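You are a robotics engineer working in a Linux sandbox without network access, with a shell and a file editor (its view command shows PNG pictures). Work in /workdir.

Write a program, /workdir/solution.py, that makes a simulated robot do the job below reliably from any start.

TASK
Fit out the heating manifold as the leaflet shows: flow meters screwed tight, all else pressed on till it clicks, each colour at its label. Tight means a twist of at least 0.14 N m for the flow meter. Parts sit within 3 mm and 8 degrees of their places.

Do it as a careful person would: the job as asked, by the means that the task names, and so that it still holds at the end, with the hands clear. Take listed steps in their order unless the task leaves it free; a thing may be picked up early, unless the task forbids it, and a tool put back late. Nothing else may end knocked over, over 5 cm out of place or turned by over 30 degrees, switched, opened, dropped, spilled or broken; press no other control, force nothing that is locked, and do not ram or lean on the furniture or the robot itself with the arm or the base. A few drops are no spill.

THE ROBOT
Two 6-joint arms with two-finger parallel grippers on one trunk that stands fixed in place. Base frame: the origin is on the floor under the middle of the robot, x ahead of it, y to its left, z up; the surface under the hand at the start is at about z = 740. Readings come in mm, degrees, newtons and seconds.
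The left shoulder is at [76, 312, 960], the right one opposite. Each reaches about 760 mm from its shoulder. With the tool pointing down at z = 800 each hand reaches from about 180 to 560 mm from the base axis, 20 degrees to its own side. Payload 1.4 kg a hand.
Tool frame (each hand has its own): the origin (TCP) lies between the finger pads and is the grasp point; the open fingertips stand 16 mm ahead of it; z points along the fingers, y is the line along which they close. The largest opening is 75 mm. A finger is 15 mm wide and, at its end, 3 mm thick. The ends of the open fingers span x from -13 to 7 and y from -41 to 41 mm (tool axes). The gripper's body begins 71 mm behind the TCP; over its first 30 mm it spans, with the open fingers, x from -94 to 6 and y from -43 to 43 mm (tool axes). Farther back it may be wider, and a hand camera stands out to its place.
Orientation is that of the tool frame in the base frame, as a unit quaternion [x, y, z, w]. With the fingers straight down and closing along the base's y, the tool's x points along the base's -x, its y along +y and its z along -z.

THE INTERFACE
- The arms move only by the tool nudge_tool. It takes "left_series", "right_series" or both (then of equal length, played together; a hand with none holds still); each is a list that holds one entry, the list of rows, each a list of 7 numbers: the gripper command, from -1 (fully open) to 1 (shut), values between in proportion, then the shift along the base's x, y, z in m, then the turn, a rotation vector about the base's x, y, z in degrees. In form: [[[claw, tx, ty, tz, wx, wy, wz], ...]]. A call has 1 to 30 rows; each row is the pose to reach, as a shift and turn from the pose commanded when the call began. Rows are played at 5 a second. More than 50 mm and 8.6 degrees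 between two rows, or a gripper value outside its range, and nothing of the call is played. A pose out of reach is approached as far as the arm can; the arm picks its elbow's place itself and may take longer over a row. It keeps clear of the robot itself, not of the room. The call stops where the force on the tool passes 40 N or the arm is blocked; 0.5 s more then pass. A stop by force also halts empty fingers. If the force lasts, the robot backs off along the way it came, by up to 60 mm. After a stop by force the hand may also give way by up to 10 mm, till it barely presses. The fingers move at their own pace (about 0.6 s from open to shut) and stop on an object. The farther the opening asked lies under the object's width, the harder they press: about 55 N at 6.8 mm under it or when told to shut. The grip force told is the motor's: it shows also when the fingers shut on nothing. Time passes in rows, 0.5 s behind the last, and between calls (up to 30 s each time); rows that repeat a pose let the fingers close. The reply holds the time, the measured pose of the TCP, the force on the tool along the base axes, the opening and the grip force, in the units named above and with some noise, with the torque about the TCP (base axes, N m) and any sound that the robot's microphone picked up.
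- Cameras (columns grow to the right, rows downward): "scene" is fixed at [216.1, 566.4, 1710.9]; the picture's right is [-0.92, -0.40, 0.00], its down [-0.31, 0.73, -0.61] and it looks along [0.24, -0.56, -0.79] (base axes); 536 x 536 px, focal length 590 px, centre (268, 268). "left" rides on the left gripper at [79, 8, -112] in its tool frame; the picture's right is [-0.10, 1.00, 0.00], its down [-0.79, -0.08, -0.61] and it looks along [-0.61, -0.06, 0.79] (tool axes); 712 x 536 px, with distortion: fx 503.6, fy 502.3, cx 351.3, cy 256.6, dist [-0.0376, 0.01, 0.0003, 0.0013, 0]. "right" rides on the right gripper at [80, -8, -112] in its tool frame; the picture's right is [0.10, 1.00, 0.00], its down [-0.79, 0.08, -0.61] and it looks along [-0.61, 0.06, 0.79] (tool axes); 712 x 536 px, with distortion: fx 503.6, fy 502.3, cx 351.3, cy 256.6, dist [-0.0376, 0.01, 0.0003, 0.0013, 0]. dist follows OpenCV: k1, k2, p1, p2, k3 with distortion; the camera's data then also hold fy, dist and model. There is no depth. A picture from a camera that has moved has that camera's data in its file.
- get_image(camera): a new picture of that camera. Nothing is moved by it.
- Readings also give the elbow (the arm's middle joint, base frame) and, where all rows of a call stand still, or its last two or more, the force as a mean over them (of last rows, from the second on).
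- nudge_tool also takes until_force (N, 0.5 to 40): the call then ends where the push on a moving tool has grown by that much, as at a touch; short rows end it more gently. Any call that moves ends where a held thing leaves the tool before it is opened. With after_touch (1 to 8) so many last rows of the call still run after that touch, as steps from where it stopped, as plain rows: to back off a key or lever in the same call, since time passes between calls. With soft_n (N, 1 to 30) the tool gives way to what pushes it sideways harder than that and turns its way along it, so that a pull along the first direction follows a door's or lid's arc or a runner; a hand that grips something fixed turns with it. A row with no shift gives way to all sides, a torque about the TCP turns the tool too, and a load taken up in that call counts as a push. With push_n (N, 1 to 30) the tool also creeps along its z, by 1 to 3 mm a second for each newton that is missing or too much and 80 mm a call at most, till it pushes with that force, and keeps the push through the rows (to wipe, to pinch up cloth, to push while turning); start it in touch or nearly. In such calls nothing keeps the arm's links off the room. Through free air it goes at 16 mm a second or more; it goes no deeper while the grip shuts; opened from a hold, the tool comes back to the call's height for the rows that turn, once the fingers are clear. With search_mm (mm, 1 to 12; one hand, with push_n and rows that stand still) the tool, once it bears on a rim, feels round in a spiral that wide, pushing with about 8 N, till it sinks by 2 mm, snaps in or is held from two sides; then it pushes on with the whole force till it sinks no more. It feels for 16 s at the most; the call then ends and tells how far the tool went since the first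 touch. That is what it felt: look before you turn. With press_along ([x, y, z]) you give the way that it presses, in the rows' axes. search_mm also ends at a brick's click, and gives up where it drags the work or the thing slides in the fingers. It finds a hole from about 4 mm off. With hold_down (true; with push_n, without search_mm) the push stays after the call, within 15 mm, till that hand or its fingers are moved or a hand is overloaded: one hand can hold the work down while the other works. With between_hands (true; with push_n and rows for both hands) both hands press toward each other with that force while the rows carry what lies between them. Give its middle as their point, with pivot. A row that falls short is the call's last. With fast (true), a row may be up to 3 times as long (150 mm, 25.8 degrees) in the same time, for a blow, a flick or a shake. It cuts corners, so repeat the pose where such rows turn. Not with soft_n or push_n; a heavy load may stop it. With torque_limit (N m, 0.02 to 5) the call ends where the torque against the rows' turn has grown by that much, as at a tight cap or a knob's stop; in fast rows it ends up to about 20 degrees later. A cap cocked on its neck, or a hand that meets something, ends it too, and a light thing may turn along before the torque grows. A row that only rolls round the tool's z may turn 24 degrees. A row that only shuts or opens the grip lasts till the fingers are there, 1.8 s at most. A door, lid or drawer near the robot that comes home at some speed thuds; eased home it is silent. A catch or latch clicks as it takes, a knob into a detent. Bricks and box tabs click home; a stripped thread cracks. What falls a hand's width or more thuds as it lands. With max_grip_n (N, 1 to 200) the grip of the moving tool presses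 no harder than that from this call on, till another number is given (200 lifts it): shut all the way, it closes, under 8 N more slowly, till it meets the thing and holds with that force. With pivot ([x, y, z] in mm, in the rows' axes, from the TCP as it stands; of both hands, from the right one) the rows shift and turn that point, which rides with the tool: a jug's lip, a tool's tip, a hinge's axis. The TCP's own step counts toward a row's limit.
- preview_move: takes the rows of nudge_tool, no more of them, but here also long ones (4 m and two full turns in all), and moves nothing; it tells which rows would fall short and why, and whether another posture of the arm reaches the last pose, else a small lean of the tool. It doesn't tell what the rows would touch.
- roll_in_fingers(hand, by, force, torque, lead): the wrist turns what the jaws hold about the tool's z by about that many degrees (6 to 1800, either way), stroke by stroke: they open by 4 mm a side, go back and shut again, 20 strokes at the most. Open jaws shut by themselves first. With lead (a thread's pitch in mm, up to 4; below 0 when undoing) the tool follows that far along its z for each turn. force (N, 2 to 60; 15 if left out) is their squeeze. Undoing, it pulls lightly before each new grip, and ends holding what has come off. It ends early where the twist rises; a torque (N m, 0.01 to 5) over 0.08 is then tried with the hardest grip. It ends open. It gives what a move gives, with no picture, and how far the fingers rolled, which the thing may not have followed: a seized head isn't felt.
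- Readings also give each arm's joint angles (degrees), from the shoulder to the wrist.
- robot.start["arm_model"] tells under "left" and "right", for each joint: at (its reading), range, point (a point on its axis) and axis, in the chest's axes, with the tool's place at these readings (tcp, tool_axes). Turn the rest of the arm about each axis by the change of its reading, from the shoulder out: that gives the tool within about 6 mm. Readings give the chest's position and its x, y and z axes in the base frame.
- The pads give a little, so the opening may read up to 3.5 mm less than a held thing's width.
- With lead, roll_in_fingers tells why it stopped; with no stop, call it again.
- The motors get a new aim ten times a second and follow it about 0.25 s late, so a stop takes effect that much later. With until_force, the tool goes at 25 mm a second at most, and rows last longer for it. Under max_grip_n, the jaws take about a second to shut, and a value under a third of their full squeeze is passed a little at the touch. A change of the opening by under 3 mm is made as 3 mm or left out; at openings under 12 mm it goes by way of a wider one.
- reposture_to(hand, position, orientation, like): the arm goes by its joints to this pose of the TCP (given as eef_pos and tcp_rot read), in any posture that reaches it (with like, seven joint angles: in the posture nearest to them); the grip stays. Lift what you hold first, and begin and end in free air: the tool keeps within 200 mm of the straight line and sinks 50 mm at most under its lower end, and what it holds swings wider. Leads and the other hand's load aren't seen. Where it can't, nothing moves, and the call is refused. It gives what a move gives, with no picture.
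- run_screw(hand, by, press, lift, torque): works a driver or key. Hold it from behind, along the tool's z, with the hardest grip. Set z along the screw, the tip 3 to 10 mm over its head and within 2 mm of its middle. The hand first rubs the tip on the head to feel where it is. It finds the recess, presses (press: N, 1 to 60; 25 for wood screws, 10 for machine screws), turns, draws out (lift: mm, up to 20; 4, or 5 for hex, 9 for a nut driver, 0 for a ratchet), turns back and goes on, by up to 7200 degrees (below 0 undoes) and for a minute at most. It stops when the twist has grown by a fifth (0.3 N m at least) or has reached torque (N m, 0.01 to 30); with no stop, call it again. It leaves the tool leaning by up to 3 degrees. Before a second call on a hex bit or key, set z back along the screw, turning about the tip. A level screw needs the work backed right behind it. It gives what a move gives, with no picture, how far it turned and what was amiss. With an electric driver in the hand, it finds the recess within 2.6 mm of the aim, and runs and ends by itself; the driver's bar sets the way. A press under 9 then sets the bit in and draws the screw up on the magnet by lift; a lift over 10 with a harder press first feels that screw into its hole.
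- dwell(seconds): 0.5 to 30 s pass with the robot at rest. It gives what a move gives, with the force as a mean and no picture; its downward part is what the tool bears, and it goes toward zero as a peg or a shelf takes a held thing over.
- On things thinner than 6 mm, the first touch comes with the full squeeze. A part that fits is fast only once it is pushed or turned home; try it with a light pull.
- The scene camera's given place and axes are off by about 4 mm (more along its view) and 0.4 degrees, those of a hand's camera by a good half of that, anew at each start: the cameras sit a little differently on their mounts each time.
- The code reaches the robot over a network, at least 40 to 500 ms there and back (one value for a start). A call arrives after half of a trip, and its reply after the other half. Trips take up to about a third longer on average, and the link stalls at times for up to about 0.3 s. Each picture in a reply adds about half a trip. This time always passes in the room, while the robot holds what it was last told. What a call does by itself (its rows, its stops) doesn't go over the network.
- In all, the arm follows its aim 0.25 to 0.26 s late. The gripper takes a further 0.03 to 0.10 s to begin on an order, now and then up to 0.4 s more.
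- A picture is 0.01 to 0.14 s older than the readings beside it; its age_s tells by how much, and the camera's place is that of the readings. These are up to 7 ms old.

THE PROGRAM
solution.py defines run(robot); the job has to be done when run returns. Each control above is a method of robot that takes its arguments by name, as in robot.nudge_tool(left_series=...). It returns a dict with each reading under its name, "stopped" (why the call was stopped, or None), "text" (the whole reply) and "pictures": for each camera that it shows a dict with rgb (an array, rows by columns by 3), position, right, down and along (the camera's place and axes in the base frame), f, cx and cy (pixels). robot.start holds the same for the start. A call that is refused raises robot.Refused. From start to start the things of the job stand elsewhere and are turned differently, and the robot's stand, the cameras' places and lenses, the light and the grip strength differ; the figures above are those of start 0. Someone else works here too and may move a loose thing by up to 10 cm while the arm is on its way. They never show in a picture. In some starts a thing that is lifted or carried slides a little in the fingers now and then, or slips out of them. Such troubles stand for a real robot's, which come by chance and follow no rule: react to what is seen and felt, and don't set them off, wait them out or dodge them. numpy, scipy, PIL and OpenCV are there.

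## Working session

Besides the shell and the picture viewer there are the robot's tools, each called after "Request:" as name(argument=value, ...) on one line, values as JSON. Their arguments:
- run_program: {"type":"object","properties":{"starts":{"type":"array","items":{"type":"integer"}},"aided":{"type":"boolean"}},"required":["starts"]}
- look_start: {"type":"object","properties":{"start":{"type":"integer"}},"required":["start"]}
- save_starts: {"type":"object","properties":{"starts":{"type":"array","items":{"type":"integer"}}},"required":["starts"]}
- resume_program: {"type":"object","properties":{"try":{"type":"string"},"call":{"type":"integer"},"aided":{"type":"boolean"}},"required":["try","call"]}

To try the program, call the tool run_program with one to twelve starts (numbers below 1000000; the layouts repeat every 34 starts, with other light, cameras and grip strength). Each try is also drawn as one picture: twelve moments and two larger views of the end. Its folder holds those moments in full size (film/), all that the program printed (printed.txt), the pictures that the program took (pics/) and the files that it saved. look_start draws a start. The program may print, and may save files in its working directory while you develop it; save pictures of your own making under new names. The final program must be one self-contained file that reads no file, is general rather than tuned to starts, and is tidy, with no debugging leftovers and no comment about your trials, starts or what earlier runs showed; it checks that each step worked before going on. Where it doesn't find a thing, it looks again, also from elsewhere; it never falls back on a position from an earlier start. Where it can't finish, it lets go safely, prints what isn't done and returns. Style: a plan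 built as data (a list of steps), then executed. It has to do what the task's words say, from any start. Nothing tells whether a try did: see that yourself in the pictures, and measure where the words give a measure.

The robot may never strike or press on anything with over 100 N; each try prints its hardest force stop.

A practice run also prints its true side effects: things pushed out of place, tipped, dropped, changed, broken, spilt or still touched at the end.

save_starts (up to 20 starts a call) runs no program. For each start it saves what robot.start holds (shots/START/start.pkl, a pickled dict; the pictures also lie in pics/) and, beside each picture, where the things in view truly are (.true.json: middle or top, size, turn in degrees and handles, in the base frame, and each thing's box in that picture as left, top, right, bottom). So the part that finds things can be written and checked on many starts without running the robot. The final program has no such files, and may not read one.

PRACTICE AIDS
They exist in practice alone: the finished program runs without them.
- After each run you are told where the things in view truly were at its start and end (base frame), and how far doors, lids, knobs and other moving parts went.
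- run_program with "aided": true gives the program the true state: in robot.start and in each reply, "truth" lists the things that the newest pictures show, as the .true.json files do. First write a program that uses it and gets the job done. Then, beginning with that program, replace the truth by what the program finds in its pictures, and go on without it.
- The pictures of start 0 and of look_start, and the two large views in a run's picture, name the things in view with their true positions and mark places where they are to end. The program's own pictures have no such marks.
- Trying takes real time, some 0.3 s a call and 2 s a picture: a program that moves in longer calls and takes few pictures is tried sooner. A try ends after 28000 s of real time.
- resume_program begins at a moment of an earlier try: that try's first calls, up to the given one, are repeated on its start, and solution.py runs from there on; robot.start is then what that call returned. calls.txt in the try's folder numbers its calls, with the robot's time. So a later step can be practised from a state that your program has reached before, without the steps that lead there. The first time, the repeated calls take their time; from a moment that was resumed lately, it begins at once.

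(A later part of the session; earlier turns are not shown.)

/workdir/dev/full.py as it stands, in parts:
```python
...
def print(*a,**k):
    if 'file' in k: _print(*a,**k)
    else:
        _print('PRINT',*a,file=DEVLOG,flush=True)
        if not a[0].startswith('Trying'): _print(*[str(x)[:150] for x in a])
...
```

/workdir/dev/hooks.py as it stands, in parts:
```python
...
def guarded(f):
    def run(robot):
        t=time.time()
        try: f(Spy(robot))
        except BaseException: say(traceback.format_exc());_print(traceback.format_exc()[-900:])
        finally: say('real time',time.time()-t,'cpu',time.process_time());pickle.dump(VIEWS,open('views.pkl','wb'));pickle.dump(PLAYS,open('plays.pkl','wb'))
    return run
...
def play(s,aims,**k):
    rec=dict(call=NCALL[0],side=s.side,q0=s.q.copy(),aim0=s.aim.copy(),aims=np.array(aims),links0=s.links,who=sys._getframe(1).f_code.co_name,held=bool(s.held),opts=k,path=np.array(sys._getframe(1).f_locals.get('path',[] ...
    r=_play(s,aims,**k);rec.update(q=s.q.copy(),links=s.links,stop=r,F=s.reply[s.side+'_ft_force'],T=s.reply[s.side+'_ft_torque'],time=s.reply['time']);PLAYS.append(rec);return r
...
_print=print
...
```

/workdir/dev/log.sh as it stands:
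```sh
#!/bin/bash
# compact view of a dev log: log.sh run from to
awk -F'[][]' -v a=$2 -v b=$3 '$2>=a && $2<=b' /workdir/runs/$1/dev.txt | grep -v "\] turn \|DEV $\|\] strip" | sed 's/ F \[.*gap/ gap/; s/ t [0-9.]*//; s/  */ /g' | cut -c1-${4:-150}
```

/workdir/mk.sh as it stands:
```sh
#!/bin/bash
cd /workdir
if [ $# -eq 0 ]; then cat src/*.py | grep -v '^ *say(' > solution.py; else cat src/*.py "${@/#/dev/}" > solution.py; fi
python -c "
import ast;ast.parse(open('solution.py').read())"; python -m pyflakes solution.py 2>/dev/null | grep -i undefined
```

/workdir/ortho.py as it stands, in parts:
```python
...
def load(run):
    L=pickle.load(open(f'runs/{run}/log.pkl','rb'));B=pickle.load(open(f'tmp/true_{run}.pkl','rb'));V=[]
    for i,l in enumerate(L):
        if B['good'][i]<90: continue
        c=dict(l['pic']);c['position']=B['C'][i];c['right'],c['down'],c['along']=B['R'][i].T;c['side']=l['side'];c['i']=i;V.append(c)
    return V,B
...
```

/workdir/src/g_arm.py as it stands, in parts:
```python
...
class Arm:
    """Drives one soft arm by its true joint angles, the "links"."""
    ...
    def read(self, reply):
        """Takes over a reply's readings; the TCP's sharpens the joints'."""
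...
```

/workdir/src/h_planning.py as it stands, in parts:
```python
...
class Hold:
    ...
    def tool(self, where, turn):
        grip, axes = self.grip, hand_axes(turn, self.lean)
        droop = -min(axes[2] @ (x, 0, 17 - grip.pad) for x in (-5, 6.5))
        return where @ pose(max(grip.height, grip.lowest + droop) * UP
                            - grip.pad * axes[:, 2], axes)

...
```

```bash
cd /workdir && cat dev/common.py dev/show.py dev/zoom.py dev/t21.py dev/t22.py dev/t23.py dev/pl.py dev/full.py
```

```text
import sys,os,json,glob,pickle
sys.path.insert(0,'/workdir')
for f in sorted(glob.glob('/workdir/src/*.py')): exec(compile(open(f).read(),f,'exec'))
np.set_printoptions(precision=2,suppress=True,linewidth=190,floatmode='fixed')
def things(s):
    T={}
    for f in glob.glob(f'/workdir/shots/{s}/pics/*.true.json'):
        for t in json.load(open(f))['things']: T[(t['name'],*t['centre'])]=t
    T=list(T.values())
    M=sorted([t for t in T if t['name']=='flow meter'],key=lambda t:t['centre'][0])
    if len(M)==4:
        T=[t for t in T if t['name']!='air vent']
        for m in M[2:]: T.append(dict(name='air vent',centre=list(np.array(m['centre'])+spin(2,m['yaw'])@[-61,0,-2]),yaw=m['yaw'],foot_top_z=[747,804]))
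    return T
def draw(view,items,scale=1,others=None):
    im=np.clip(view.rgb,0,255).astype(np.uint8)[...,::-1].copy()
    if scale!=1: im=cv2.resize(im,None,fx=scale,fy=scale,interpolation=cv2.INTER_CUBIC)
    for shape,where,*col in items:
        for u in view.trace(shape,where,np.zeros((0,FACES,4)) if others is None else others)[1]: cv2.circle(im,tuple((((u+.5)*scale-.5)*16).astype(int)),10 if scale==1 else 18,col[0] if col else (0,255,0),-1,cv2.LINE_AA,4)
    return im
def crop(view,items,centre,half=42,size=300,others=None):
    u=view.project(np.array([centre],float))[0];h=half*503/np.linalg.norm(centre-view.eye);s=size/2/h
    A=np.array([[-s,0,size/2+s*u[0]],[0,-s,size/2+s*u[1]]])
    im=cv2.warpAffine(np.clip(view.rgb,0,255).astype(np.uint8)[...,::-1].copy(),A,(size,size),flags=cv2.INTER_CUBIC)
    for shape,where,*col in items:
        for p in view.trace(shape,where,np.zeros((0,FACES,4)) if others is None else others)[1]: cv2.circle(im,tuple(((A[:,:2]@p+A[:,2])*16).astype(int)),14,col[0] if col else (0,255,0),-1,cv2.LINE_AA,4)
    return im
def sheet(ims,cols,path='/workdir/tmp/a.png'):
    ims=list(ims);ims+=[np.zeros_like(ims[0])]*(-len(ims)%cols)
    cv2.imwrite(path,np.vstack([np.hstack(ims[i:i+cols]) for i in range(0,len(ims),cols)]))
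def true_views(s):
    L=pickle.load(open(f'/workdir/runs/005_start{s}/log.pkl','rb'));B=pickle.load(open(f'/workdir/tmp/true_005_start{s}.pkl','rb'))
    for i,l in enumerate(L):
        if B['good'][i]<90: continue
        side=l['side'];p=l['pic'];C=pose(B['C'][i],B['R'][i]);mount=inverse(Chain(side).tool(np.delete(l['r'][side+'_joint angles'],2)))@pose(p['position'],np.c_[p['right'],p['down'],p['along']])
        yield i,l,C,placed(finger_solids(75),C@inverse(mount))
NOTHING=np.zeros((0,FACES,4))
KIND={'flow meter':METER,'lock collar':COLLAR,'valve head':HEAD,'pipe thermometer':GAUGE,'wing handle':HANDLE,'air vent':VENT}
M0S={0:pose((534.6,-77.3,0)),1:pose((533.8,-79,0)),3:pose((535,-77,0))}
def calibrated_views(s):
    """views of dataset s in the world of my own calibration; also the world->base transform guess"""
    f=f'/workdir/tmp/calviews{s}.pkl';D=list(true_views(s))
    if not os.path.exists(f):
        sc=Scene();out={}
        for side,order in(('left',[28,26,25,18,10,30,24,35,4,23,16]),('right',[56,57,55,64,67,80,81,53,79,58,62])):
            cal=Calibration(Chain(side));c=cal.chain;R={}
            for i,l,C,F in D:
                if l['side']!=side: continue
                p=l['pic'];q=np.delete(l['r'][side+'_joint angles'],2);R[i]=(q,cal.terms(q,q-l['cmd']),inverse(c.tool(q))@pose(p['position'],np.c_[p['right'],p['down'],p['along']])),p
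            for i in order:
                if i not in R: continue
                rd,p=R[i];cam=cal.camera(*rd)[0];v=View(p,cam,placed(finger_solids(75),cam@inverse(rd[2])));fit=sc.find_manifold(v,cal.doubt(*rd))
                if fit is None: print('lost',s,i);continue
                cal.learn(*rd,inverse(fit.pose)@cam,fit.information);sc.read_labels(v,fit.pose)
            for i,(rd,p) in R.items(): out[i]=(cal.camera(*rd)[0],rd[2])
        print(sc.rooms,[{k:round(float(x),1) for k,x in v.items()} for v in sc.votes]);pickle.dump(out,open(f,'wb'))
    out=pickle.load(open(f,'rb'))
    for i,l,C,F in D: yield i,View(l['pic'],out[i][0],placed(finger_solids(75),out[i][0]@inverse(out[i][1])))
KINDS={k.name:k for k in Scene.KINDS}
def load_views(run):
    return pickle.load(open(f'/workdir/runs/{run}/views.pkl','rb'))
def view_of(r):
    p=dict(r['pic']);p['rgb']=cv2.imdecode(p['rgb'],1)
    return View(p,r['pose'],placed(finger_solids(r['gap']),r['tool']))
def label(im,t):
    cv2.putText(im,str(t),(4,16),0,.5,(0,0,0),3);cv2.putText(im,str(t),(4,16),0,.5,(255,255,255),1);return im
# python dev/show.py run:idx,idx ... [-s scale] [-n]
from common import *
ims=[];scale=.6;plain='-n' in sys.argv
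if '-s' in sys.argv: scale=float(sys.argv[sys.argv.index('-s')+1])
for a in sys.argv[1:]:
    if ':' not in a: continue
    run,idx=a.split(':');V=load_views(run)
    for i in map(int,idx.split(',')):
        r=V[i];v=view_of(r);items=[(KINDS[k].shape,p) for k,c,p,s in r['parts'] if s!='held']
        if r['held']: items.append((KINDS[r['held'][0]].shape,r['tool']@r['held'][1],(255,255,0)))
        items+=[(KINDS[k].shape,p,(255,0,255)) for k,p in r['fits']]
        ims.append(label(draw(v,[] if plain else items,scale),f'{run[-7:]} {i}'))
sheet(ims,max(1,int(1500/712/scale)))
# python dev/zoom.py run:idx,idx ... [-n] [-h half] [-z size]: crops round the tool point
from common import *
ims=[];plain='-n' in sys.argv
opt=lambda k,d: float(sys.argv[sys.argv.index(k)+1]) if k in sys.argv else d
half=opt('-h',45);size=int(opt('-z',300))
for a in sys.argv[1:]:
    if ':' not in a: continue
    run,idx=a.split(':');V=load_views(run)
    for i in map(int,idx.split(',')):
        r=V[i];v=view_of(r);items=[(KINDS[k].shape,p,(255,0,255)) for k,p in r['fits']]
        c=apply(r['fits'][0][1],(0,0,KINDS[r['fits'][0][0]].height*.35)) if r['fits'] else apply(r['tool'],(0,0,opt('-a',25)))
        if r.get('manifold') is not None: items.append((Scene().manifold,r['manifold'],(0,255,0)))
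        ims.append(label(crop(v,[] if plain else items,c,half,size,np.vstack([placed(s.solids,p) for s,p,_ in items]) if items else None),f'{run[-7:]} {i}'))
sheet(ims,min(len(ims),1500//size))
from testplan import *
def replay(run,idx=-1):
    k=int(run.split('start')[1])%34;w=fitter(k);r=load_views(run)[idx];w.scene.parts=[Part(KINDS[n],c,p,s) for n,c,p,s in r['parts']];return w
if __name__=='__main__':
  for s in (34,47,48,56):
    w=replay(f'024_start{s}');P=make_plan(ROOM_COLOURS);sc=w.scene
    for p in sc.parts:
        if p.state=='held': p.state='fast';p.pose=P[6].seat
    print(s,[(str(p)[:9],p.pose[:3,3].round(1)) for p in sc.parts if p.kind is COLLAR],[sum(p.kind is k for p in sc.parts) for k in sc.KINDS])
    p=sc.loose(COLLAR)[0]
    for z in (None,740):
        if z: p.pose[2,3]=z
        try: print(show(w.choose([p],P[7].seat)))
        except Trouble as e: print(e)
from common import *
V=load_views('025_start54');g=pose((50,-82.5,RETURN_TOP-13));ims=[]
for i,r in enumerate(V):
    if r['call']<644: continue
    v=view_of(r)
    if not v.sees(apply(g,ring(15,50,6)),NOTHING).all(): continue
    m=r.get('manifold');m=np.eye(4) if m is None else m
    f=v.fit(HEAD.shape,m@g,freedom((3,3,2),(4,4,0)),NOTHING,8)
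    print(i,r['call'],r['side'][0],step_between(m@g,f.pose).round(1),round(f.support,2),end=' | ')
    ims.append(label(crop(v,[(HEAD.shape,m@g,(255,0,255))],apply(g,25*UP),70,187),f'{i} {r["call"]}'))
sheet(ims[-16:],8)
from common import *
def bases(run):
    V=load_views(run);P=pickle.load(open(f'/workdir/runs/{run}/plays.pkl','rb'));B={}
    for r in V:
        p=[p for p in P if p['call']<r['call'] and p['side']==r['side']]
        if p: B[r['side']]=r['tool']@inverse(Chain(r['side']).tool(p[-1]['links']))
    return V,P,B
if __name__=='__main__':
  V,P,B=bases('025_start54');S=placed(HEAD.shape.solids,pose((50,-82.5,RETURN_TOP-13)))
  for p in P:
    if 645<=p['call']<=896 and p['who']=='follow':
        c=Chain(p['side']);tr=np.array([p['links0'],*p['path']]);tr=np.vstack([np.linspace(a,b,4) for a,b in zip(tr,tr[1:])]);cl=np.vstack([hand_cloud(p['side'],56),ring(25,35,8)[:8*p['held']]])
        d=[clearance(S,apply(B[p['side']]@c.tool(q),cl)) for q in tr]
        fa=min(heights_over(S,apply(B[p['side']],np.linspace(*c.forward(q)[1][2:4],10))).max(1).min() for q in tr)
        if min(d)<29 or fa<70: print(p['call'],p['side'],p['held'],round(min(d)),round(fa),(B[p['side']]@c.tool(tr[np.argmin(d)]))[:3,3].round())
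from common import *
run,a,b=sys.argv[1],int(sys.argv[2]),int(sys.argv[3]);P=pickle.load(open(f'/workdir/runs/{run}/plays.pkl','rb'))
np.set_printoptions(precision=1)
for p in P:
    if a<=p['call']<=b:
        c=Chain(p['side']);T=c.tool(p['links']);print(p['call'],p['side'][0],p['who'][:6],len(p['aims']),'tool',T[:3,3]-(534.6,-77.3,0),'q-aim',p['q']-p['aims'][-1],'F',np.array(p['F']).round(),(p['stop'] or '')[:30])

LOOKS[0]=False
_co=Fitter.carry_out
def co(s,st,wanted): _co(s,st,wanted);say('DONE',st)
Fitter.carry_out=co
_sv=Lookout.survey
def sv(s): _sv(s);say('SURVEY',len(s.scene.parts),[(str(p),round(p.clearness,2)) for p in s.scene.parts if p.clearness<.45])
Lookout.survey=sv
def print(*a,**k):
    if 'file' in k: _print(*a,**k)
    else:
        _print('PRINT',*a,file=DEVLOG,flush=True)
        if not a[0].startswith('Trying'): _print(*[str(x)[:150] for x in a])
run=guarded(run)
```

```bash
cd /workdir/dev && ./log.sh 025_start82 690 870 170
```

```text
[690] over [ 0.2 0.6 0.6 0.3 -0.2 0.1] gap 38.8 grip 54.2
[691] landed [ 0.2 -0.3 -2.6 0.2 -0.0 0.1] gap 38.8 grip 54.2
[692] >> heard: snap
[692] pushed 25 [ 0.9 0.6 0.6 0.2 -0.2 0.2] gap 38.8 grip 54.6 None
[695] DONE press on the red thermometer at the flow bar
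[695] CARRY press on the blue wing handle at the return bar blue wing handle [ 100.0 -364.0 739.0] t0 r g55/17 lean 34 10>45 w -20.4 to [-150.0 70.0] t0
[698] pick 99 blue wing handle [-0.5 0.4 -1.9 0.0 0.0 -0.2] 0.85 
[700] pick 100 blue wing handle [0.4 0.3 0.1 0.0 0.0 0.3] 1.01 
[704] at [ 1.2 -1.9 4.8 -1.0 -1.6 -0.1] gap 68.8 grip 0.1
[705] shut [ 1.1 -2.0 4.6 -1.0 -1.6 -0.1] gap 54.7 grip 53.8
[707] held 101 [-1.4 -0.1 0.7 -0.1 1.8 -0.2] 0.63 127 tilt 1.01 
[710] held 102 [ 0.1 -0.1 0.7 -0.1 1.3 -0.5] 0.59 127 tilt 1.45 
[712] down [-1.6 10.6 0.8 1.5 0.1 0.7] gap 54.7 grip 54.1
[715] CARRY press on the blue wing handle at the return bar blue wing handle [-152.0 81.0 740.0] t0 l g14/11 lean 50 -45>-90 w -20.5 to [ 50.0 202.5] t0
[718] pick 103 blue wing handle None None 
[718] TROUBLE press on the blue wing handle at the return bar the part is not where it was
[722] CARRY press on the blue wing handle at the return bar blue wing handle [-152.0 76.0 739.0] t0 l g14/11 lean 50 -47>-90 w -20.5 to [ 50.0 202.5] t0
[724] pick 106 blue wing handle None None 
[724] TROUBLE press on the blue wing handle at the return bar the part is not where it was
[728] CARRY press on the blue wing handle at the return bar blue wing handle [-152.0 76.0 739.0] t0 l g14/11 lean 50 -46>-90 w -20.5 to [ 50.0 202.5] t0
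[730] pick 109 blue wing handle [2.2 0.3 2.1 0.0 0.0 0.5] 0.69 
[732] pick 110 blue wing handle None None 
[735] at [-0.3 -0.3 -0.6 0.1 -0.4 -0.2] gap 28.9 grip 0.0
[736] shut [-0.6 -0.1 -0.8 0.2 -0.4 -0.3] gap 14.1 grip 53.4
[738] held 111 [-0.9 0.0 0.5 -0.2 0.1 0.7] 0.54 97 tilt 0.27 
[740] view 112 left manifold None
[740] held 112 [ 0.4 -1.7 -0.6 -0.6 0.2 -0.2] 0.55 101 tilt 0.7 
[742] view 113 left manifold None
[742] held 113 [-2.0 1.2 0.8 -0.2 -0.5 -0.2] 0.48 98 tilt 0.66 
[747] over [ 0.8 -1.5 14.2 -2.0 -0.2 -0.4] gap 14.1 grip 54.0
[748] landed [-0.2 -1.0 0.7 -1.9 1.0 -0.3] gap 14.1 grip 54.2
[750] view 114 left manifold [-0.8 0.5 -1.2 0.2 -0.0 -0.1]
[750] held 114 [ 0.7 0.1 0.5 0.4 -0.6 -0.0] 0.5 98 tilt 1.37 
[750] over [ 1.1 0.5 3.6 -1.2 -0.6 0.3] gap 14.1 grip 54.5
[751] landed [ 0.6 0.7 -11.7 -0.9 0.3 0.3] gap 14.1 grip 53.7
[752] >> heard: snap
[752] pushed 25 [ 1.4 0.4 -0.4 -0.8 0.3 0.3] gap 14.1 grip 53.9 None
[755] DONE press on the blue wing handle at the return bar
[755] CARRY press on the red wing handle at the flow bar red wing handle [ -56.0 -327.0 739.0] t0 r g14/11 lean 10 -88>90 w -7.1 to [-225.0 70.0] t0
[759] pick 115 red wing handle [-1.2 -0.4 1.3 0.0 0.0 -0.1] 0.97 
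[761] pick 116 red wing handle [-0.4 -1.7 0.1 0.0 0.0 -0.3] 0.95 
[769] at [-13.9 -0.9 -13.2 -1.7 4.6 -0.2] gap 28.5 grip 0.0
[772] TROUBLE press on the red wing handle at the flow bar the hand does not get down to the part
[772] CARRY press on the red wing handle at the flow bar red wing handle [ -57.0 -330.0 738.0] t0 r g14/11 lean 10 92>60 w -7.9 to [-225.0 70.0] t0
[775] pick 118 red wing handle [-1.8 1.5 -0.2 0.0 -0.0 0.4] 0.77 
[777] pick 119 red wing handle [ 0.4 1.7 -0.0 0.0 0.0 -0.2] 0.7 
[783] at [ 1.5 0.0 0.3 3.3 -1.2 0.1] gap 28.9 grip 0.1
[784] shut [ 1.7 0.3 0.3 3.4 -1.3 0.1] gap 17.9 grip 54.3
[786] TROUBLE press on the red wing handle at the flow bar the fingers missed the part
[786] CARRY press on the red wing handle at the flow bar red wing handle [ -58.0 -326.0 738.0] t0 r g14/11 lean 30 -87>45 w -10.4 to [-185.0 70.0] t0
[789] pick 120 red wing handle None None 
[789] TROUBLE press on the red wing handle at the flow bar the part is not where it was
[789] CARRY press on the red wing handle at the flow bar red wing handle [ -66.0 -302.0 746.0] t90 r g55/19 lean 90 -24>135 w -6.3 to [-216.5 61.5] t90
[791] pick 121 red wing handle [-2.1 -0.0 0.3 -0.0 0.0 0.4] 1.08 
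[793] pick 122 red wing handle [ 0.2 -0.3 -0.4 0.0 -0.0 0.1] 1.14 
[801] at [13.0 -5.6 6.3 -1.5 -3.9 -0.5] gap 68.8 grip 0.3
[804] TROUBLE press on the red wing handle at the flow bar the hand does not get down to the part
[804] CARRY press on the red wing handle at the flow bar red wing handle [ -66.0 -300.0 747.0] t90 r g55/9 lean 104 -20>135 w -9.4 to [-216.5 61.5] t90
[806] pick 124 red wing handle [-1.0 -1.3 -0.3 0.0 -0.0 -0.2] 1.13 
[808] pick 125 red wing handle [-0.6 0.0 0.3 -0.0 0.0 -0.1] 1.34 
[816] at [ 0.3 1.1 2.0 0.0 -0.7 0.2] gap 68.8 grip 0.1
[817] shut [ 0.3 1.1 2.0 0.0 -0.7 0.2] gap 53.6 grip 53.6
[819] held 126 [ 1.4 -0.1 -0.9 -0.8 -1.4 -0.2] 0.63 123 tilt 88.0 
[822] held 127 [ 2.1 0.5 -0.3 0.4 2.9 -0.9] 0.6 124 tilt 96.12 
[824] down [-1.8 8.3 0.0 -1.3 -2.8 0.4] gap 53.6 grip 53.5
[827] CARRY press on the red wing handle at the flow bar red wing handle [-218.0 70.0 747.0] t90 l g55/19 lean -90 -45>-45 w -2.4 to [-176.5 61.5] t90
[831] pick 128 red wing handle [ 4.7 2.9 0.4 0.0 0.0 -1.4] 1.02 
[833] pick 129 red wing handle [-0.6 -0.9 -0.3 -0.0 0.0 -0.1] 1.15 
[836] at [-0.3 0.8 -0.1 0.0 0.2 0.0] gap 68.8 grip 0.1
[837] shut [-0.2 0.5 0.0 -0.0 0.2 0.0] gap 54.3 grip 54.1
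[839] held 130 [ 1.1 -0.4 -0.3 -0.1 -1.2 1.1] 0.71 129 tilt 91.47 
[841] held 131 [-0.1 -0.2 -0.2 -0.4 -0.3 -0.3] 0.7 129 tilt 90.31 
[843] down [-2.7 0.1 -1.1 0.1 0.2 -0.2] gap 54.3 grip 54.2
[846] CARRY press on the red wing handle at the flow bar red wing handle [-179.0 62.0 747.0] t90 r g55/19 lean 56 135>45 w -20.9 to [-150.0 120.0] t0
[849] pick 132 red wing handle [-1.6 2.9 1.4 0.0 -0.0 0.5] 0.85 
[849] TROUBLE press on the red wing handle at the flow bar the part has to be taken in another way
[849] CARRY press on the red wing handle at the flow bar red wing handle [-181.0 64.0 749.0] t90 l g55/9 lean -38 -44>-135 w -19.7 to [-150.0 70.0] t0
[852] pick 133 red wing handle [ 3.8 -3.7 -0.4 0.0 -0.0 0.6] 0.93 
[854] pick 134 red wing handle [ 1.1 1.0 -0.2 -0.0 0.0 0.9] 1.09 
[854] TROUBLE press on the red wing handle at the flow bar the part has to be taken in another way
[854] CARRY press on the red wing handle at the flow bar red wing handle [-176.0 62.0 748.0] t90 l g55/19 lean -90 -43>-45 w -2.3 to [-176.5 61.5] t90
[856] pick 135 red wing handle [-3.3 1.0 -0.7 -0.0 -0.0 -1.7] 0.98 
[858] pick 136 red wing handle [ 0.2 0.1 -0.4 -0.0 -0.0 0.1] 1.12 
[861] at [ 2.0 -0.2 0.4 0.0 0.0 -0.0] gap 68.4 grip 0.1
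[862] shut [2.2 0.1 0.5 0.0 0.0 0.1] gap 54.3 grip 54.5
[864] held 137 [ 1.5 -0.7 -0.2 -0.3 -1.3 0.7] 0.68 129 tilt 91.25 
[866] held 138 [-0.0 0.0 -0.3 0.2 -0.0 0.2] 0.68 129 tilt 89.95 
[868] down [-3.4 1.0 -0.9 0.4 0.6 -0.2] gap 54.3 grip 54.0
```

```bash
cd /workdir/dev && python pl.py 025_start82 755 790; python pl.py 025_start82 793 804;  python zoom.py 025_start82:103,106,109,110,115,116,118,119,120,121 -z 290
```

```text
755 l follow 18 tool [-264.8  546.5 1002.8] q-aim [ 0.4  1.1 -0.8  0.4 -0.4 -0.5] F [2.0 2.0 1.0] 
757 r follow 23 tool [ -53.3 -313.6  810.7] q-aim [-1.4 -0.6  2.6 -3.2 -2.5 -0.5] F [1.0 1.0 1.0] 
759 r follow 6 tool [ -53.4 -317.7  783.4] q-aim [-1.0 -0.6  3.4 -3.3 -2.9  0.1] F [-2.0  1.0  1.0] 
761 r follow 6 tool [ -45.8 -325.8  767.9] q-aim [-0.7 -1.7  2.8 -3.1 -3.0  0.8] F [-3.0  1.0  4.0] 
762 r settle 17 tool [ -45.9 -325.3  768.0] q-aim [-0.9 -1.6  2.7 -1.0 -2.4  0.0] F [-3.0 -0.0  6.0] 
763 r settle 17 tool [ -45.7 -325.5  768.0] q-aim [-0.9 -1.6  2.6 -1.7 -2.9  0.0] F [-2.0  1.0  5.0] 
764 r settle 17 tool [ -45.7 -325.8  767.8] q-aim [-0.9 -1.5  2.5 -2.6 -3.7  0.0] F [-2.0  1.0  7.0] 
765 r settle 17 tool [ -45.7 -325.8  767.6] q-aim [-0.9 -1.4  2.4 -3.4 -4.5  0.0] F [-2.0  2.0  5.0] 
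766 r settle 17 tool [ -45.7 -326.0  767.7] q-aim [-0.9 -1.4  2.3 -4.3 -5.1  0.1] F [-1.0  2.0  5.0] 
767 r lower 7 tool [ -45.7 -325.8  767.6] q-aim [-0.8 -1.8  2.3 -4.3 -5.1  0.2] F [-1.0  1.0  7.0] 
768 r lower 7 tool [ -45.7 -325.9  767.6] q-aim [-0.8 -1.8  2.3 -4.3 -5.0  0.2] F [-0.0  2.0  6.0] 
769 r follow 7 tool [ -74.1 -326.4  815.7] q-aim [-1.6  0.9  4.9 -4.7 -3.0 -0.4] F [-0.0 -0.0 -1.0] 
770 r follow 12 tool [-108.7 -305.1  870.4] q-aim [-1.5  2.1  1.5 -1.4 -1.1  1.0] F [ 1.0 -0.0  0.0] 
772 r follow 33 tool [ -71.8 -345.3  809.9] q-aim [ 0.9 -0.8  4.1 -3.9  2.4  2.3] F [-3.0  1.0  0.0] 
775 r follow 7 tool [ -72.8 -339.8  775.3] q-aim [ 0.5 -0.3  1.8 -2.7  2.7  1.8] F [-0.0  0.0  0.0] 
777 r follow 6 tool [ -69.5 -340.6  767.7] q-aim [ 0.5 -1.5  1.6 -0.5  4.6  2.0] F [-4.0  1.0  7.0] 
778 r settle 17 tool [ -62.3 -346.9  756.3] q-aim [ 0.3  0.2  1.5 -3.3  2.4  1.9] F [-1.0 -1.0  1.0] 
779 r settle 17 tool [ -62.5 -335.6  753.6] q-aim [ 0.4  0.2  1.5 -3.1  2.5  1.9] F [ 0.0  0.0 -0.0] 
780 r settle 17 tool [ -62.4 -330.9  752.6] q-aim [ 0.5  0.2  1.5 -3.0  2.6  1.9] F [-0.0  0.0  1.0] 
781 r settle 17 tool [ -61.9 -328.8  752.1] q-aim [ 0.5  0.2  1.5 -2.9  2.5  1.9] F [-1.0  0.0  0.0] 
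782 r settle 17 tool [ -61.7 -327.3  751.5] q-aim [ 0.5  0.3  1.5 -2.9  2.4  1.9] F [-1.0  1.0  1.0] 
783 r set_fi 2 tool [ -61.9 -327.6  751.4] q-aim [ 0.5  0.3  1.5 -2.9  2.5  1.9] F [-1.0 -0.0  2.0] 
784 r set_fi 2 tool [ -61.8 -327.4  751.4] q-aim [ 0.5  0.3  1.5 -2.9  2.5  2.0] F [-2.0  0.0  1.0] 
785 r follow 8 tool [ -64.6 -322.4  810.1] q-aim [ 1.0  1.6  4.0 -3.9  2.8  2.4] F [ 1.0  0.0 -1.0] 
786 r follow 45 tool [ -72.6 -279.7  794.3] q-aim [-1.3 -1.8  3.9 -4.1 -2.7 -0.6] F [-0.0  0.0  0.0] 
789 r follow 21 tool [ -62.5 -296.9  805.7] q-aim [-0.6  0.5  0.1  0.0 -0.4  0.9] F [-1.0  0.0  1.0] 
793 r follow 5 tool [ -58.0 -298.0  752.7] q-aim [-0.6  1.2 -1.6  0.8 -1.7  0.7] F [0.0 0.0 2.0] 
794 r settle 17 tool [ -68.2 -296.8  749.8] q-aim [-0.6  1.4 -0.8 -0.3 -0.7  0.8] F [ 2.0 -0.0  2.0] 
795 r settle 17 tool [ -67.7 -297.0  749.7] q-aim [-0.6  1.3 -0.7  1.5 -2.0  0.8] F [1.0 0.0 4.0] 
796 r settle 17 tool [ -67.7 -299.0  749.2] q-aim [-0.5  1.4 -0.7  2.8 -2.6  0.9] F [-2.0  2.0  2.0] 
797 r settle 17 tool [ -66.5 -302.2  748.2] q-aim [-0.5  1.4 -0.7  3.8 -2.5  1.0] F [-3.0  1.0  4.0] 
798 r settle 17 tool [ -66.5 -302.4  748.2] q-aim [-0.4  1.3 -0.7  4.9 -2.9  1.1] F [-1.0  1.0  4.0] 
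799 r lower 7 tool [ -66.1 -302.6  748.2] q-aim [-0.4  3.5 -0.7  4.9 -2.9  0.9] F [-0.0  1.0  2.0] 
800 r lower 7 tool [ -65.6 -303.1  748.3] q-aim [-0.4  3.4 -0.7  4.7 -2.8  0.6] F [1.0 0.0 2.0] 
801 r follow 8 tool [ -33.1 -315.0  809.3] q-aim [-0.5  3.3  1.0 -0.8 -2.0  0.1] F [ 1.0  0.0 -1.0] 
802 r follow 11 tool [ -74.9 -284.9  873.3] q-aim [-1.6  2.0  1.7 -1.3 -2.8 -0.3] F [ 3.0 -1.0 -0.0] 
804 r follow 9 tool [ -60.0 -303.7  806.8] q-aim [-0.7  0.5  0.3  0.0 -0.7  1.0] F [-1.0 -1.0  0.0] 
```

View /workdir/tmp/a.png

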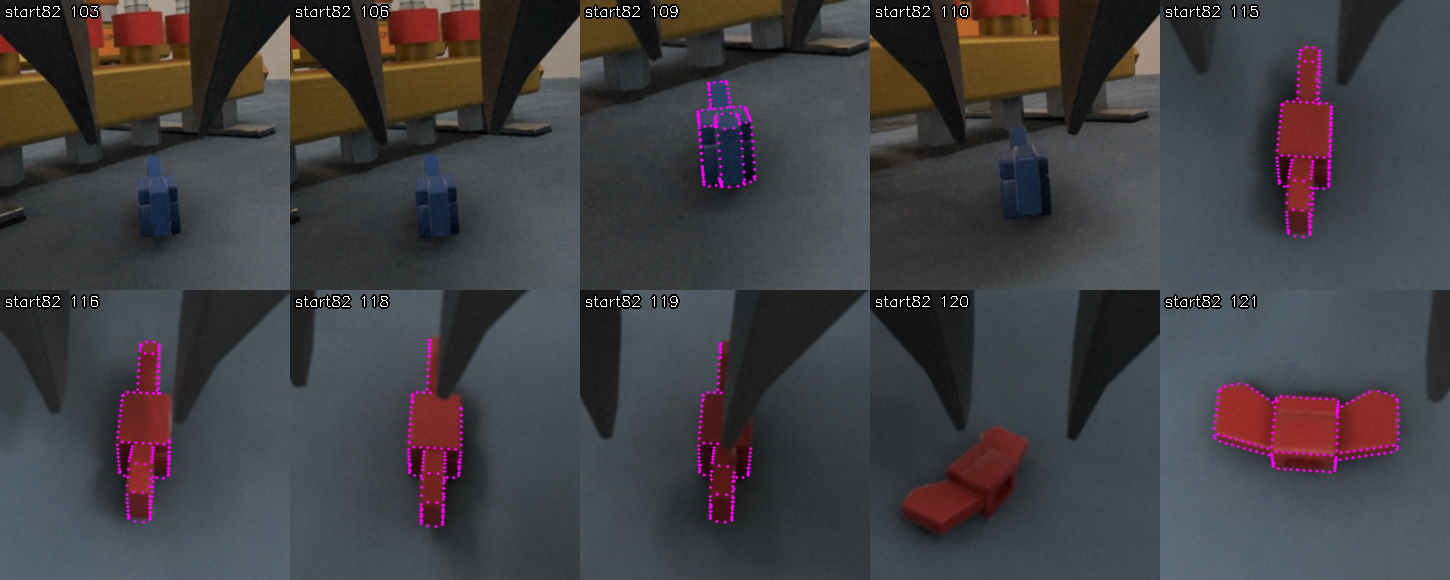

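```bash
cd /workdir/dev && cat > t24.py <<'E'
from common import *
run,side,a,b=sys.argv[1],sys.argv[2],int(sys.argv[3]),int(sys.argv[4]);P=pickle.load(open(f'/workdir/runs/{run}/plays.pkl','rb'))
np.set_printoptions(precision=1)
for p in P:
    if a<=p['call']<=b and p['side'][0]==side and (len(sys.argv)<6 or p['who'][:6] in sys.argv[5]):
        print(p['call'],p['who'][:6],'q',p['q'].round().astype(int),'q-aim',p['q']-p['aims'][-1],'sag',p['sag'],'F',np.array(p['F']).round().astype(int),(p['stop'] or '')[:20])
E
python t24.py 025_start82 r 596 760
```

```text
597 follow q [-2 75 49 -7 89  1] q-aim [-0.4 -1.3  0.7 -0.6 -0.9  0.4] sag [ 0.2 -0.4 -0.2 -0.6  0.0  0.2] F [-5  0  2] 
598 lower q [-2 75 49 -7 89  0] q-aim [-0.4 -1.6  0.6 -0.6 -0.8  0.4] sag [ 0.2 -0.5 -0.1 -0.5  0.0  0.2] F [-4  0  1] 
599 lower q [-2 75 49 -7 89  0] q-aim [-0.4 -1.5  0.6 -0.6 -0.9  0.4] sag [ 0.2 -0.5 -0.1 -0.5  0.0  0.2] F [-3  0  1] 
600 set_fi q [-2 75 49 -7 89  0] q-aim [-0.4 -1.5  0.6 -0.6 -0.8  0.3] sag [ 0.2 -0.5 -0.1 -0.5  0.0  0.2] F [-4  1  1] 
601 follow q [-2 71 50 -2 89  1] q-aim [-0.2  2.8 -0.1  0.3 -0.4  0.1] sag [ 0.2 -0.5 -0.1 -0.5  0.0  0.2] F [ 3  0 -2] 
603 follow q [ 13  30  99  -7  63 -14] q-aim [-0.1 -0.5 -0.9  2.7  0.7  0.3] sag [ 0.2 -0.6 -0.1 -0.7  0.0  0.2] F [0 1 0] 
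605 follow q [ 13  32 102 -12  62 -14] q-aim [ 0.1 -0.9 -0.6  2.2  0.8  0.3] sag [ 0.2 -0.6 -0.1 -0.9  0.0  0.2] F [0 0 0] 
607 settle q [ 13  32 102 -13  62 -14] q-aim [ 0.1 -0.6 -0.5  1.6 -0.1  0.2] sag [ 0.2 -0.6 -0.1 -1.0  0.0  0.2] F [-1  1  0] 
608 settle q [ 13  32 102 -13  62 -14] q-aim [ 0.1 -0.6 -0.4  1.6 -0.1  0.2] sag [ 0.2 -0.6 -0.1 -1.3  0.1  0.2] F [ 0  0 -1] 
609 settle q [ 13  32 102 -14  62 -15] q-aim [ 0.0 -0.5 -0.3  1.6 -0.1  0.1] sag [ 0.2 -0.6 -0.1 -1.5  0.1  0.2] F [-1  1 -1] 
610 settle q [ 13  32 102 -14  62 -15] q-aim [ 0.0 -0.5 -0.1  1.3  0.2  0.1] sag [ 0.2 -0.6 -0.1 -1.6  0.1  0.2] F [-1  0  0] 
611 settle q [ 13  32 102 -14  62 -15] q-aim [ 0.0 -0.5 -0.2  1.4  0.4  0.1] sag [ 0.2 -0.6 -0.1 -1.5 -0.1  0.2] F [-2  0 -2] 
612 lower q [ 13  33 102 -15  62 -15] q-aim [ 0.1 -2.0 -0.2  0.8  0.1  0.1] sag [ 0.2 -0.6 -0.1 -1.5 -0.3  0.2] F [-3 -2  3] 
613 push q [ 13  34 103 -16  62 -14] q-aim [-0.1  0.3 -0.2  1.9  0.0 -0.3] sag [ 0.2 -0.6 -0.1 -1.5 -0.3  0.2] F [-2 -1  4] 
614 push q [ 13  34 104 -16  63 -15] q-aim [ 0.1 -0.0  0.8  1.9  1.1 -0.8] sag [ 0.2 -0.6 -0.1 -1.5 -0.3  0.2] F [5 2 1] stopped in row 15 (r
615 push q [ 13  35 103 -16  62 -14] q-aim [-0.1  0.9 -0.5  2.7  0.1  0.0] sag [ 0.2 -0.6 -0.1 -1.5 -0.3  0.2] F [4 2 1] stopped in row 11 (r
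616 relax q [ 13  34 103 -16  62 -14] q-aim [-0.1  0.5  0.0  0.9 -0.0 -0.2] sag [ 0.2 -0.6 -0.1 -1.5 -0.3  0.2] F [1 0 1] 
617 set_fi q [ 13  34 103 -16  62 -14] q-aim [-0.1  0.5  0.0  0.9 -0.0 -0.1] sag [ 0.2 -0.6 -0.1 -1.5 -0.3  0.2] F [1 1 0] 
618 follow q [  9  25 112 -14  58 -16] q-aim [ 0.2  2.8 -0.6  0.0  0.5  0.3] sag [ 0.2 -0.6 -0.1 -1.5 -0.3  0.2] F [ 2  1 -2] 
619 follow q [-18   9 133   8  88  -1] q-aim [-0.4  3.5 -0.3 -1.7 -1.6  0.0] sag [ 0.2 -0.8 -0.1 -1.4 -0.2  0.2] F [ 2  0 -1] 
621 follow q [-18  16 131   2  88  -1] q-aim [-0.7  1.4  0.9  0.5 -1.6  1.0] sag [ 0.3 -1.0 -0.2 -1.2  0.0  0.0] F [-2  1  0] 
623 follow q [-18  22 130  -2  89  -1] q-aim [-0.9  1.3  1.1  0.4 -1.8  0.9] sag [ 0.3 -1.2 -0.2 -1.0  0.2 -0.1] F [-2  0  0] 
624 settle q [-18  22 129  -2  89  -1] q-aim [-0.8  1.6  0.3 -0.0 -1.4  0.9] sag [ 0.3 -1.4 -0.2 -0.8  0.4 -0.1] F [-2  0  1] 
625 settle q [-18  22 129  -1  89  -1] q-aim [-0.9  1.7  0.3 -0.7 -1.4  0.8] sag [ 0.3 -1.4 -0.2 -0.4  0.4 -0.1] F [-1  1  1] 
626 settle q [-18  22 129   0  89  -1] q-aim [-1.0  1.7  0.2 -0.4 -1.4  0.8] sag [ 0.3 -1.4 -0.2  0.2  0.4 -0.1] F [-2  1  2] 
627 settle q [-18  22 129   0  88  -1] q-aim [-0.9  1.9  0.1 -0.3 -0.7  0.6] sag [ 0.3 -1.4 -0.2  0.3  0.4 -0.1] F [0 1 0] 
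628 settle q [-18  22 129   0  88  -1] q-aim [-0.8  1.9  0.0 -0.3 -1.0  0.6] sag [ 0.3 -1.4 -0.2  0.3  0.6 -0.1] F [-1  0  0] 
629 lower q [-18  22 129   0  88  -1] q-aim [-0.9  3.3  0.1 -0.3 -1.0  0.6] sag [ 0.3 -1.4 -0.2  0.3  0.9 -0.1] F [ 1  0 -1] 
630 lower q [-18  22 129   0  88  -1] q-aim [-0.9  3.3  0.1 -0.3 -1.0  0.6] sag [ 0.3 -1.4 -0.2  0.3  0.9 -0.1] F [ 1  0 -1] 
631 set_fi q [-18  22 129   0  88  -1] q-aim [-0.9  3.3  0.1 -0.3 -1.0  0.7] sag [ 0.3 -1.4 -0.2  0.3  0.9 -0.1] F [0 0 1] 
632 follow q [-18  17 128   7  89  -1] q-aim [-1.0  3.8  1.1 -0.9 -2.0  0.1] sag [ 0.3 -1.4 -0.2  0.3  0.9 -0.1] F [ 0 -1 -1] 
634 follow q [ 12  50  48  60  76 -27] q-aim [-0.1 -0.3  2.9  1.0  0.7  1.0] sag [ 0.3 -1.6 -0.3  0.3  1.0 -0.1] F [-4 -1 -2] 
636 follow q [ 12  50  53  55  76 -28] q-aim [ 0.2  3.4 -0.4  1.9  1.5  1.0] sag [ 0.3 -1.6 -0.5  0.3  1.0 -0.1] F [ 4  2 -1] 
638 settle q [ 12  49  53  54  76 -28] q-aim [0.2 3.1 0.3 1.1 0.4 1.0] sag [ 0.3 -1.6 -0.5  0.1  0.8 -0.2] F [2 1 0] 
639 settle q [ 12  49  54  53  76 -28] q-aim [0.2 3.1 0.4 1.1 0.8 0.9] sag [ 0.3 -1.6 -0.5 -0.5  0.2 -0.2] F [ 2  1 -1] 
640 settle q [ 12  49  54  52  75 -28] q-aim [0.2 2.8 1.1 0.6 1.0 0.9] sag [ 0.3 -1.6 -0.5 -0.8 -0.3 -0.2] F [ 4  0 -1] 
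641 settle q [ 12  49  54  52  75 -28] q-aim [0.2 2.8 1.0 1.0 0.9 0.9] sag [ 0.3 -1.6 -0.5 -0.8 -0.7 -0.2] F [ 1  0 -1] 
642 settle q [ 12  49  54  52  75 -28] q-aim [0.1 2.7 1.0 1.1 0.9 0.9] sag [ 0.3 -1.6 -0.5 -0.9 -0.8 -0.2] F [3 0 0] 
643 lower q [ 12  50  54  53  75 -28] q-aim [ 0.1 -1.0  0.5  1.4  0.8  0.9] sag [ 0.3 -1.6 -0.5 -1.0 -0.9 -0.2] F [-3 -1  3] 
644 push q [ 12  50  56  50  75 -28] q-aim [ 0.1  2.1 -0.7  2.1  1.7  0.5] sag [ 0.3 -1.6 -0.5 -1.0 -0.9 -0.2] F [-1  0  2] 
645 relax q [ 12  50  56  50  75 -28] q-aim [-0.3  1.4  0.5  0.9  0.8  0.1] sag [ 0.3 -1.6 -0.5 -1.0 -0.9 -0.2] F [2 0 2] 
646 set_fi q [ 12  50  56  50  75 -27] q-aim [-0.2  1.4  0.5  0.9  0.8  0.4] sag [ 0.3 -1.6 -0.5 -1.0 -0.9 -0.2] F [-2 -1  0] 
647 follow q [ 11  42  57  56  74 -29] q-aim [ 0.4  1.9  2.1 -0.8  1.2  1.0] sag [ 0.3 -1.6 -0.5 -1.0 -0.9 -0.2] F [-1  1  0] 
648 follow q [-37   4  96  77  90 -18] q-aim [-0.6  1.9  1.5 -1.6 -0.9 -0.1] sag [ 0.3 -1.4 -0.5 -0.8 -0.9 -0.2] F [ 1 -1  0] 
696 follow q [-18  54  67  28  75 -22] q-aim [-0.4  1.1 -2.7  2.8  0.6  0.6] sag [ 0.4 -1.3 -0.7 -0.6 -0.7 -0.2] F [0 0 2] 
698 follow q [-17  60  61  27  76 -21] q-aim [-0.6  0.6 -0.3  2.3 -0.6  0.1] sag [ 0.4 -1.5 -0.5 -0.8 -0.7 -0.2] F [-4  0  0] 
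700 follow q [-16  65  55  28  76 -21] q-aim [-0.6  0.8 -0.8  1.0 -0.6  0.5] sag [ 0.5 -1.6 -0.3 -0.9 -0.7 -0.2] F [-3  1  1] 
701 settle q [-16  66  54  29  76 -21] q-aim [-0.6  1.2 -1.7  1.9  0.2  0.5] sag [ 0.5 -1.7 -0.1 -0.9 -0.7 -0.2] F [-1  0  0] 
702 lower q [-16  67  54  29  76 -21] q-aim [-0.6  1.1 -1.7  2.0  0.2  0.5] sag [ 0.5 -1.7 -0.1 -1.5 -0.5 -0.2] F [-5  1  1] 
703 lower q [-16  67  54  29  76 -21] q-aim [-0.5  3.4 -2.1  2.1  0.2  0.5] sag [ 0.5 -1.7 -0.1 -1.5 -0.5 -0.2] F [-2  1  0] 
704 set_fi q [-16  67  54  29  76 -21] q-aim [-0.5  3.4 -2.1  2.1  0.2  0.5] sag [ 0.5 -1.7 -0.1 -1.5 -0.5 -0.2] F [-1  1 -1] 
705 follow q [-16  63  54  32  76 -21] q-aim [-0.4  4.1 -2.2  1.3 -0.7  0.5] sag [ 0.5 -1.7 -0.1 -1.5 -0.5 -0.2] F [ 3 -1 -1] 
707 follow q [ 42  32 117  -5  85  -1] q-aim [ 0.1  1.4 -1.2  1.5 -1.0  0.8] sag [ 0.5 -1.9 -0.1 -1.7 -0.5 -0.2] F [0 0 1] 
710 follow q [ 41  34 119 -10  85  -1] q-aim [ 0.3  1.2 -1.4  1.7 -1.1  1.5] sag [ 0.5 -2.0  0.0 -1.5 -0.5 -0.2] F [0 0 1] 
711 lower q [ 41  36 120 -12  85  -1] q-aim [ 0.3 -0.4 -1.1  0.4 -1.1  1.5] sag [ 0.5 -2.1  0.2 -1.4 -0.5 -0.2] F [-5 -2 10] 
712 relax q [ 42  35 119 -12  85  -1] q-aim [-0.3  2.0 -0.2  1.3  0.4  0.5] sag [ 0.5 -2.1  0.2 -1.4 -0.5 -0.2] F [0 0 1] 
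713 set_fi q [ 42  36 119 -12  85  -1] q-aim [-0.3  2.0 -0.3  0.7 -0.1  0.5] sag [ 0.5 -2.1  0.2 -1.4 -0.5 -0.2] F [0 0 1] 
714 follow q [ 41  24 127  -8  83  -1] q-aim [ 0.5  3.8 -0.9 -1.1  0.4  1.4] sag [ 0.5 -2.1  0.2 -1.4 -0.5 -0.2] F [2 1 0] 
715 follow q [-37   3  97  76  90 -19] q-aim [-1.0  1.7  3.5 -1.8 -0.7  0.5] sag [ 0.5 -2.3  0.2 -1.2 -0.5 -0.2] F [ 0  0 -1] 
757 follow q [-15  40  88  47  98  74] q-aim [-1.4 -0.6  2.6 -3.2 -2.5 -0.5] sag [ 0.6 -2.1 -0.0 -1.0 -0.4 -0.2] F [1 1 1] 
759 follow q [-15  43  89  43  98  74] q-aim [-1.0 -0.6  3.4 -3.3 -2.9  0.1] sag [ 0.6 -1.9 -0.2 -0.8 -0.4 -0.2] F [-2  1  1] 
```

```bash
cd /workdir/runs && grep -h ">>" 025_*/dev.txt | grep -v "heard: snap$" | sed 's/^\[[0-9]*\] *//' | sed 's/[0-9][0-9.]*/N/g' | sort | uniq -c | sort -rn | head -20; grep -n "^\[61[345]\]" 025_start82/dev.txt | cut -c1-420; sed -n '612,617p' 025_start82/calls.txt | cut -c1-200
```

```text
      4 >> stopped in row N (left hand): the arm was blocked; the commanded pose is now the measured one
      3 >> heard: snap / stopped in row N (right hand): the arm was blocked; the commanded pose is now the measured one
      3 >> heard: snap / stopped in row N (left hand): the arm was blocked; the commanded pose is now the measured one
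      2 >> stopped in row N (right hand): the arm was blocked; the commanded pose is now the measured one
      1 >> stopped in row N (left hand): the arm was blocked (hand on something outside); the commanded pose is now the measured one
      1 >> heard: snap / stopped in row N (left hand): the force on the tool passed its limit at N N (the readings are from after the stop); the commanded pose is now the measured one
253:[613] landed [ 0.5  1.1 -2.9 -0.1 -0.2  0.3] F [-3.1 -2.0  3.3] T [-5 11 -1] gap 40.3 grip 53.9 t 1493.6
254:[613] DEV 
255:[614] pushed 25 [ 0.2  1.1  3.6  0.1 -0.1  0.3] F [-2.4 -1.3  3.5] T [-12  14  -1] gap 40.3 grip 53.6 t 1498.5 None
256:[615]    >> stopped in row 15 (right hand): the arm was blocked; the commanded pose is now the measured one
257:[615] pushed 31 [-3.2 -0.9 -0.9 -0.9  0.0 -0.1] F [4.7 2.5 0.9] T [13 -2  5] gap 40.3 grip 53.0 t 1502.1 stopped in row 15 (right hand): the arm was blocked; the commanded pose is now the measured one
612 1491.5 s nudge_tool
613 1493.6 s nudge_tool
614 1498.5 s nudge_tool
615 1502.1 s nudge_tool
616 1504.9 s nudge_tool
617 1506.0 s nudge_tool
```

```bash
cd /workdir/runs && grep -l "reposture_to" */calls.txt | head -20; grep -c reposture_to 02[45]*/calls.txt; for r in 025_*; do echo $r; grep "stopped in\|out of reach" $r/dev.txt | grep ">>" | cut -c1-110; done
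```

```text
006_start0/calls.txt
014_start0/calls.txt
014_start1/calls.txt
014_start2/calls.txt
014_start3/calls.txt
022_start35/calls.txt
024_start34/calls.txt:0
024_start47/calls.txt:0
024_start48/calls.txt:0
024_start56/calls.txt:0
025_start54/calls.txt:0
025_start81/calls.txt:0
025_start82/calls.txt:0
025_start90/calls.txt:0
025_start54
[669]    >> heard: snap / stopped in row 8 (left hand): the force on the tool passed its limit at 40 N (the re
[837]    >> stopped in row 8 (left hand): the arm was blocked (hand on something outside); the commanded pose 
[847]    >> stopped in row 9 (left hand): the arm was blocked; the commanded pose is now the measured one
[848]    >> stopped in row 8 (left hand): the arm was blocked; the commanded pose is now the measured one
[999]    >> heard: snap / stopped in row 15 (left hand): the arm was blocked; the commanded pose is now the me
025_start81
[790]    >> stopped in row 9 (left hand): the arm was blocked; the commanded pose is now the measured one
[791]    >> stopped in row 8 (left hand): the arm was blocked; the commanded pose is now the measured one
[879]    >> heard: snap / stopped in row 14 (left hand): the arm was blocked; the commanded pose is now the me
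025_start82
[615]    >> stopped in row 15 (right hand): the arm was blocked; the commanded pose is now the measured one
[616]    >> heard: snap / stopped in row 11 (right hand): the arm was blocked; the commanded pose is now the m
025_start90
[669]    >> stopped in row 15 (right hand): the arm was blocked; the commanded pose is now the measured one
[670]    >> heard: snap / stopped in row 10 (right hand): the arm was blocked; the commanded pose is now the m
[903]    >> heard: snap / stopped in row 10 (right hand): the arm was blocked; the commanded pose is now the m
[929]    >> heard: snap / stopped in row 13 (left hand): the arm was blocked; the commanded pose is now the me
```

```bash
cd /workdir && cat > dev/exp13.py <<'E'
def run(robot):
    arms=[Arm(robot,'left'),Arm(robot,'right')]
    def probe(arm,tag):
        out=[]
        for j6 in (-90,0,90):
            a=np.array([-20.,25,100,40,90,j6]);arm.play([a]*2)
            sw=np.linspace(3,0.2,24)[:,None]*np.array([.5,.8,.8,1,1,1])
            arm.play([a+(-1)**n*s for n,s in enumerate(sw)]+[a]*3);out.append(arm.q-a)
        _print(arm.side[0],tag,*[np.array2string(o,precision=2) for o in out])
    def sync(arm):
        t=arm.chain.tool(arm.aim)
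        r=arm.robot.reposture_to(hand=arm.side,position=t[:3,3].tolist(),orientation=Rotation.from_matrix(t[:3,:3]).as_quat().tolist())
        t0=arm.reply['time'];q0=arm.q;arm.read(r)
        _print('  sync',round(r['time']-t0,1),arm.q-q0,[l for l in r['text'].split('\n') if l and not l.startswith(('stops so','time','left_','right_','chest','left joints','right joints'))])
    for arm in arms:
        probe(arm,'start');sync(arm);probe(arm,'synced');sync(arm);probe(arm,'synced')
        arm.aim=arm.aim+(0,1,0,2,-2,0);probe(arm,'off');sync(arm);probe(arm,'synced')
run=guarded(run)
E
./mk.sh hooks.py exp13.py
```

```text
(no output)
```

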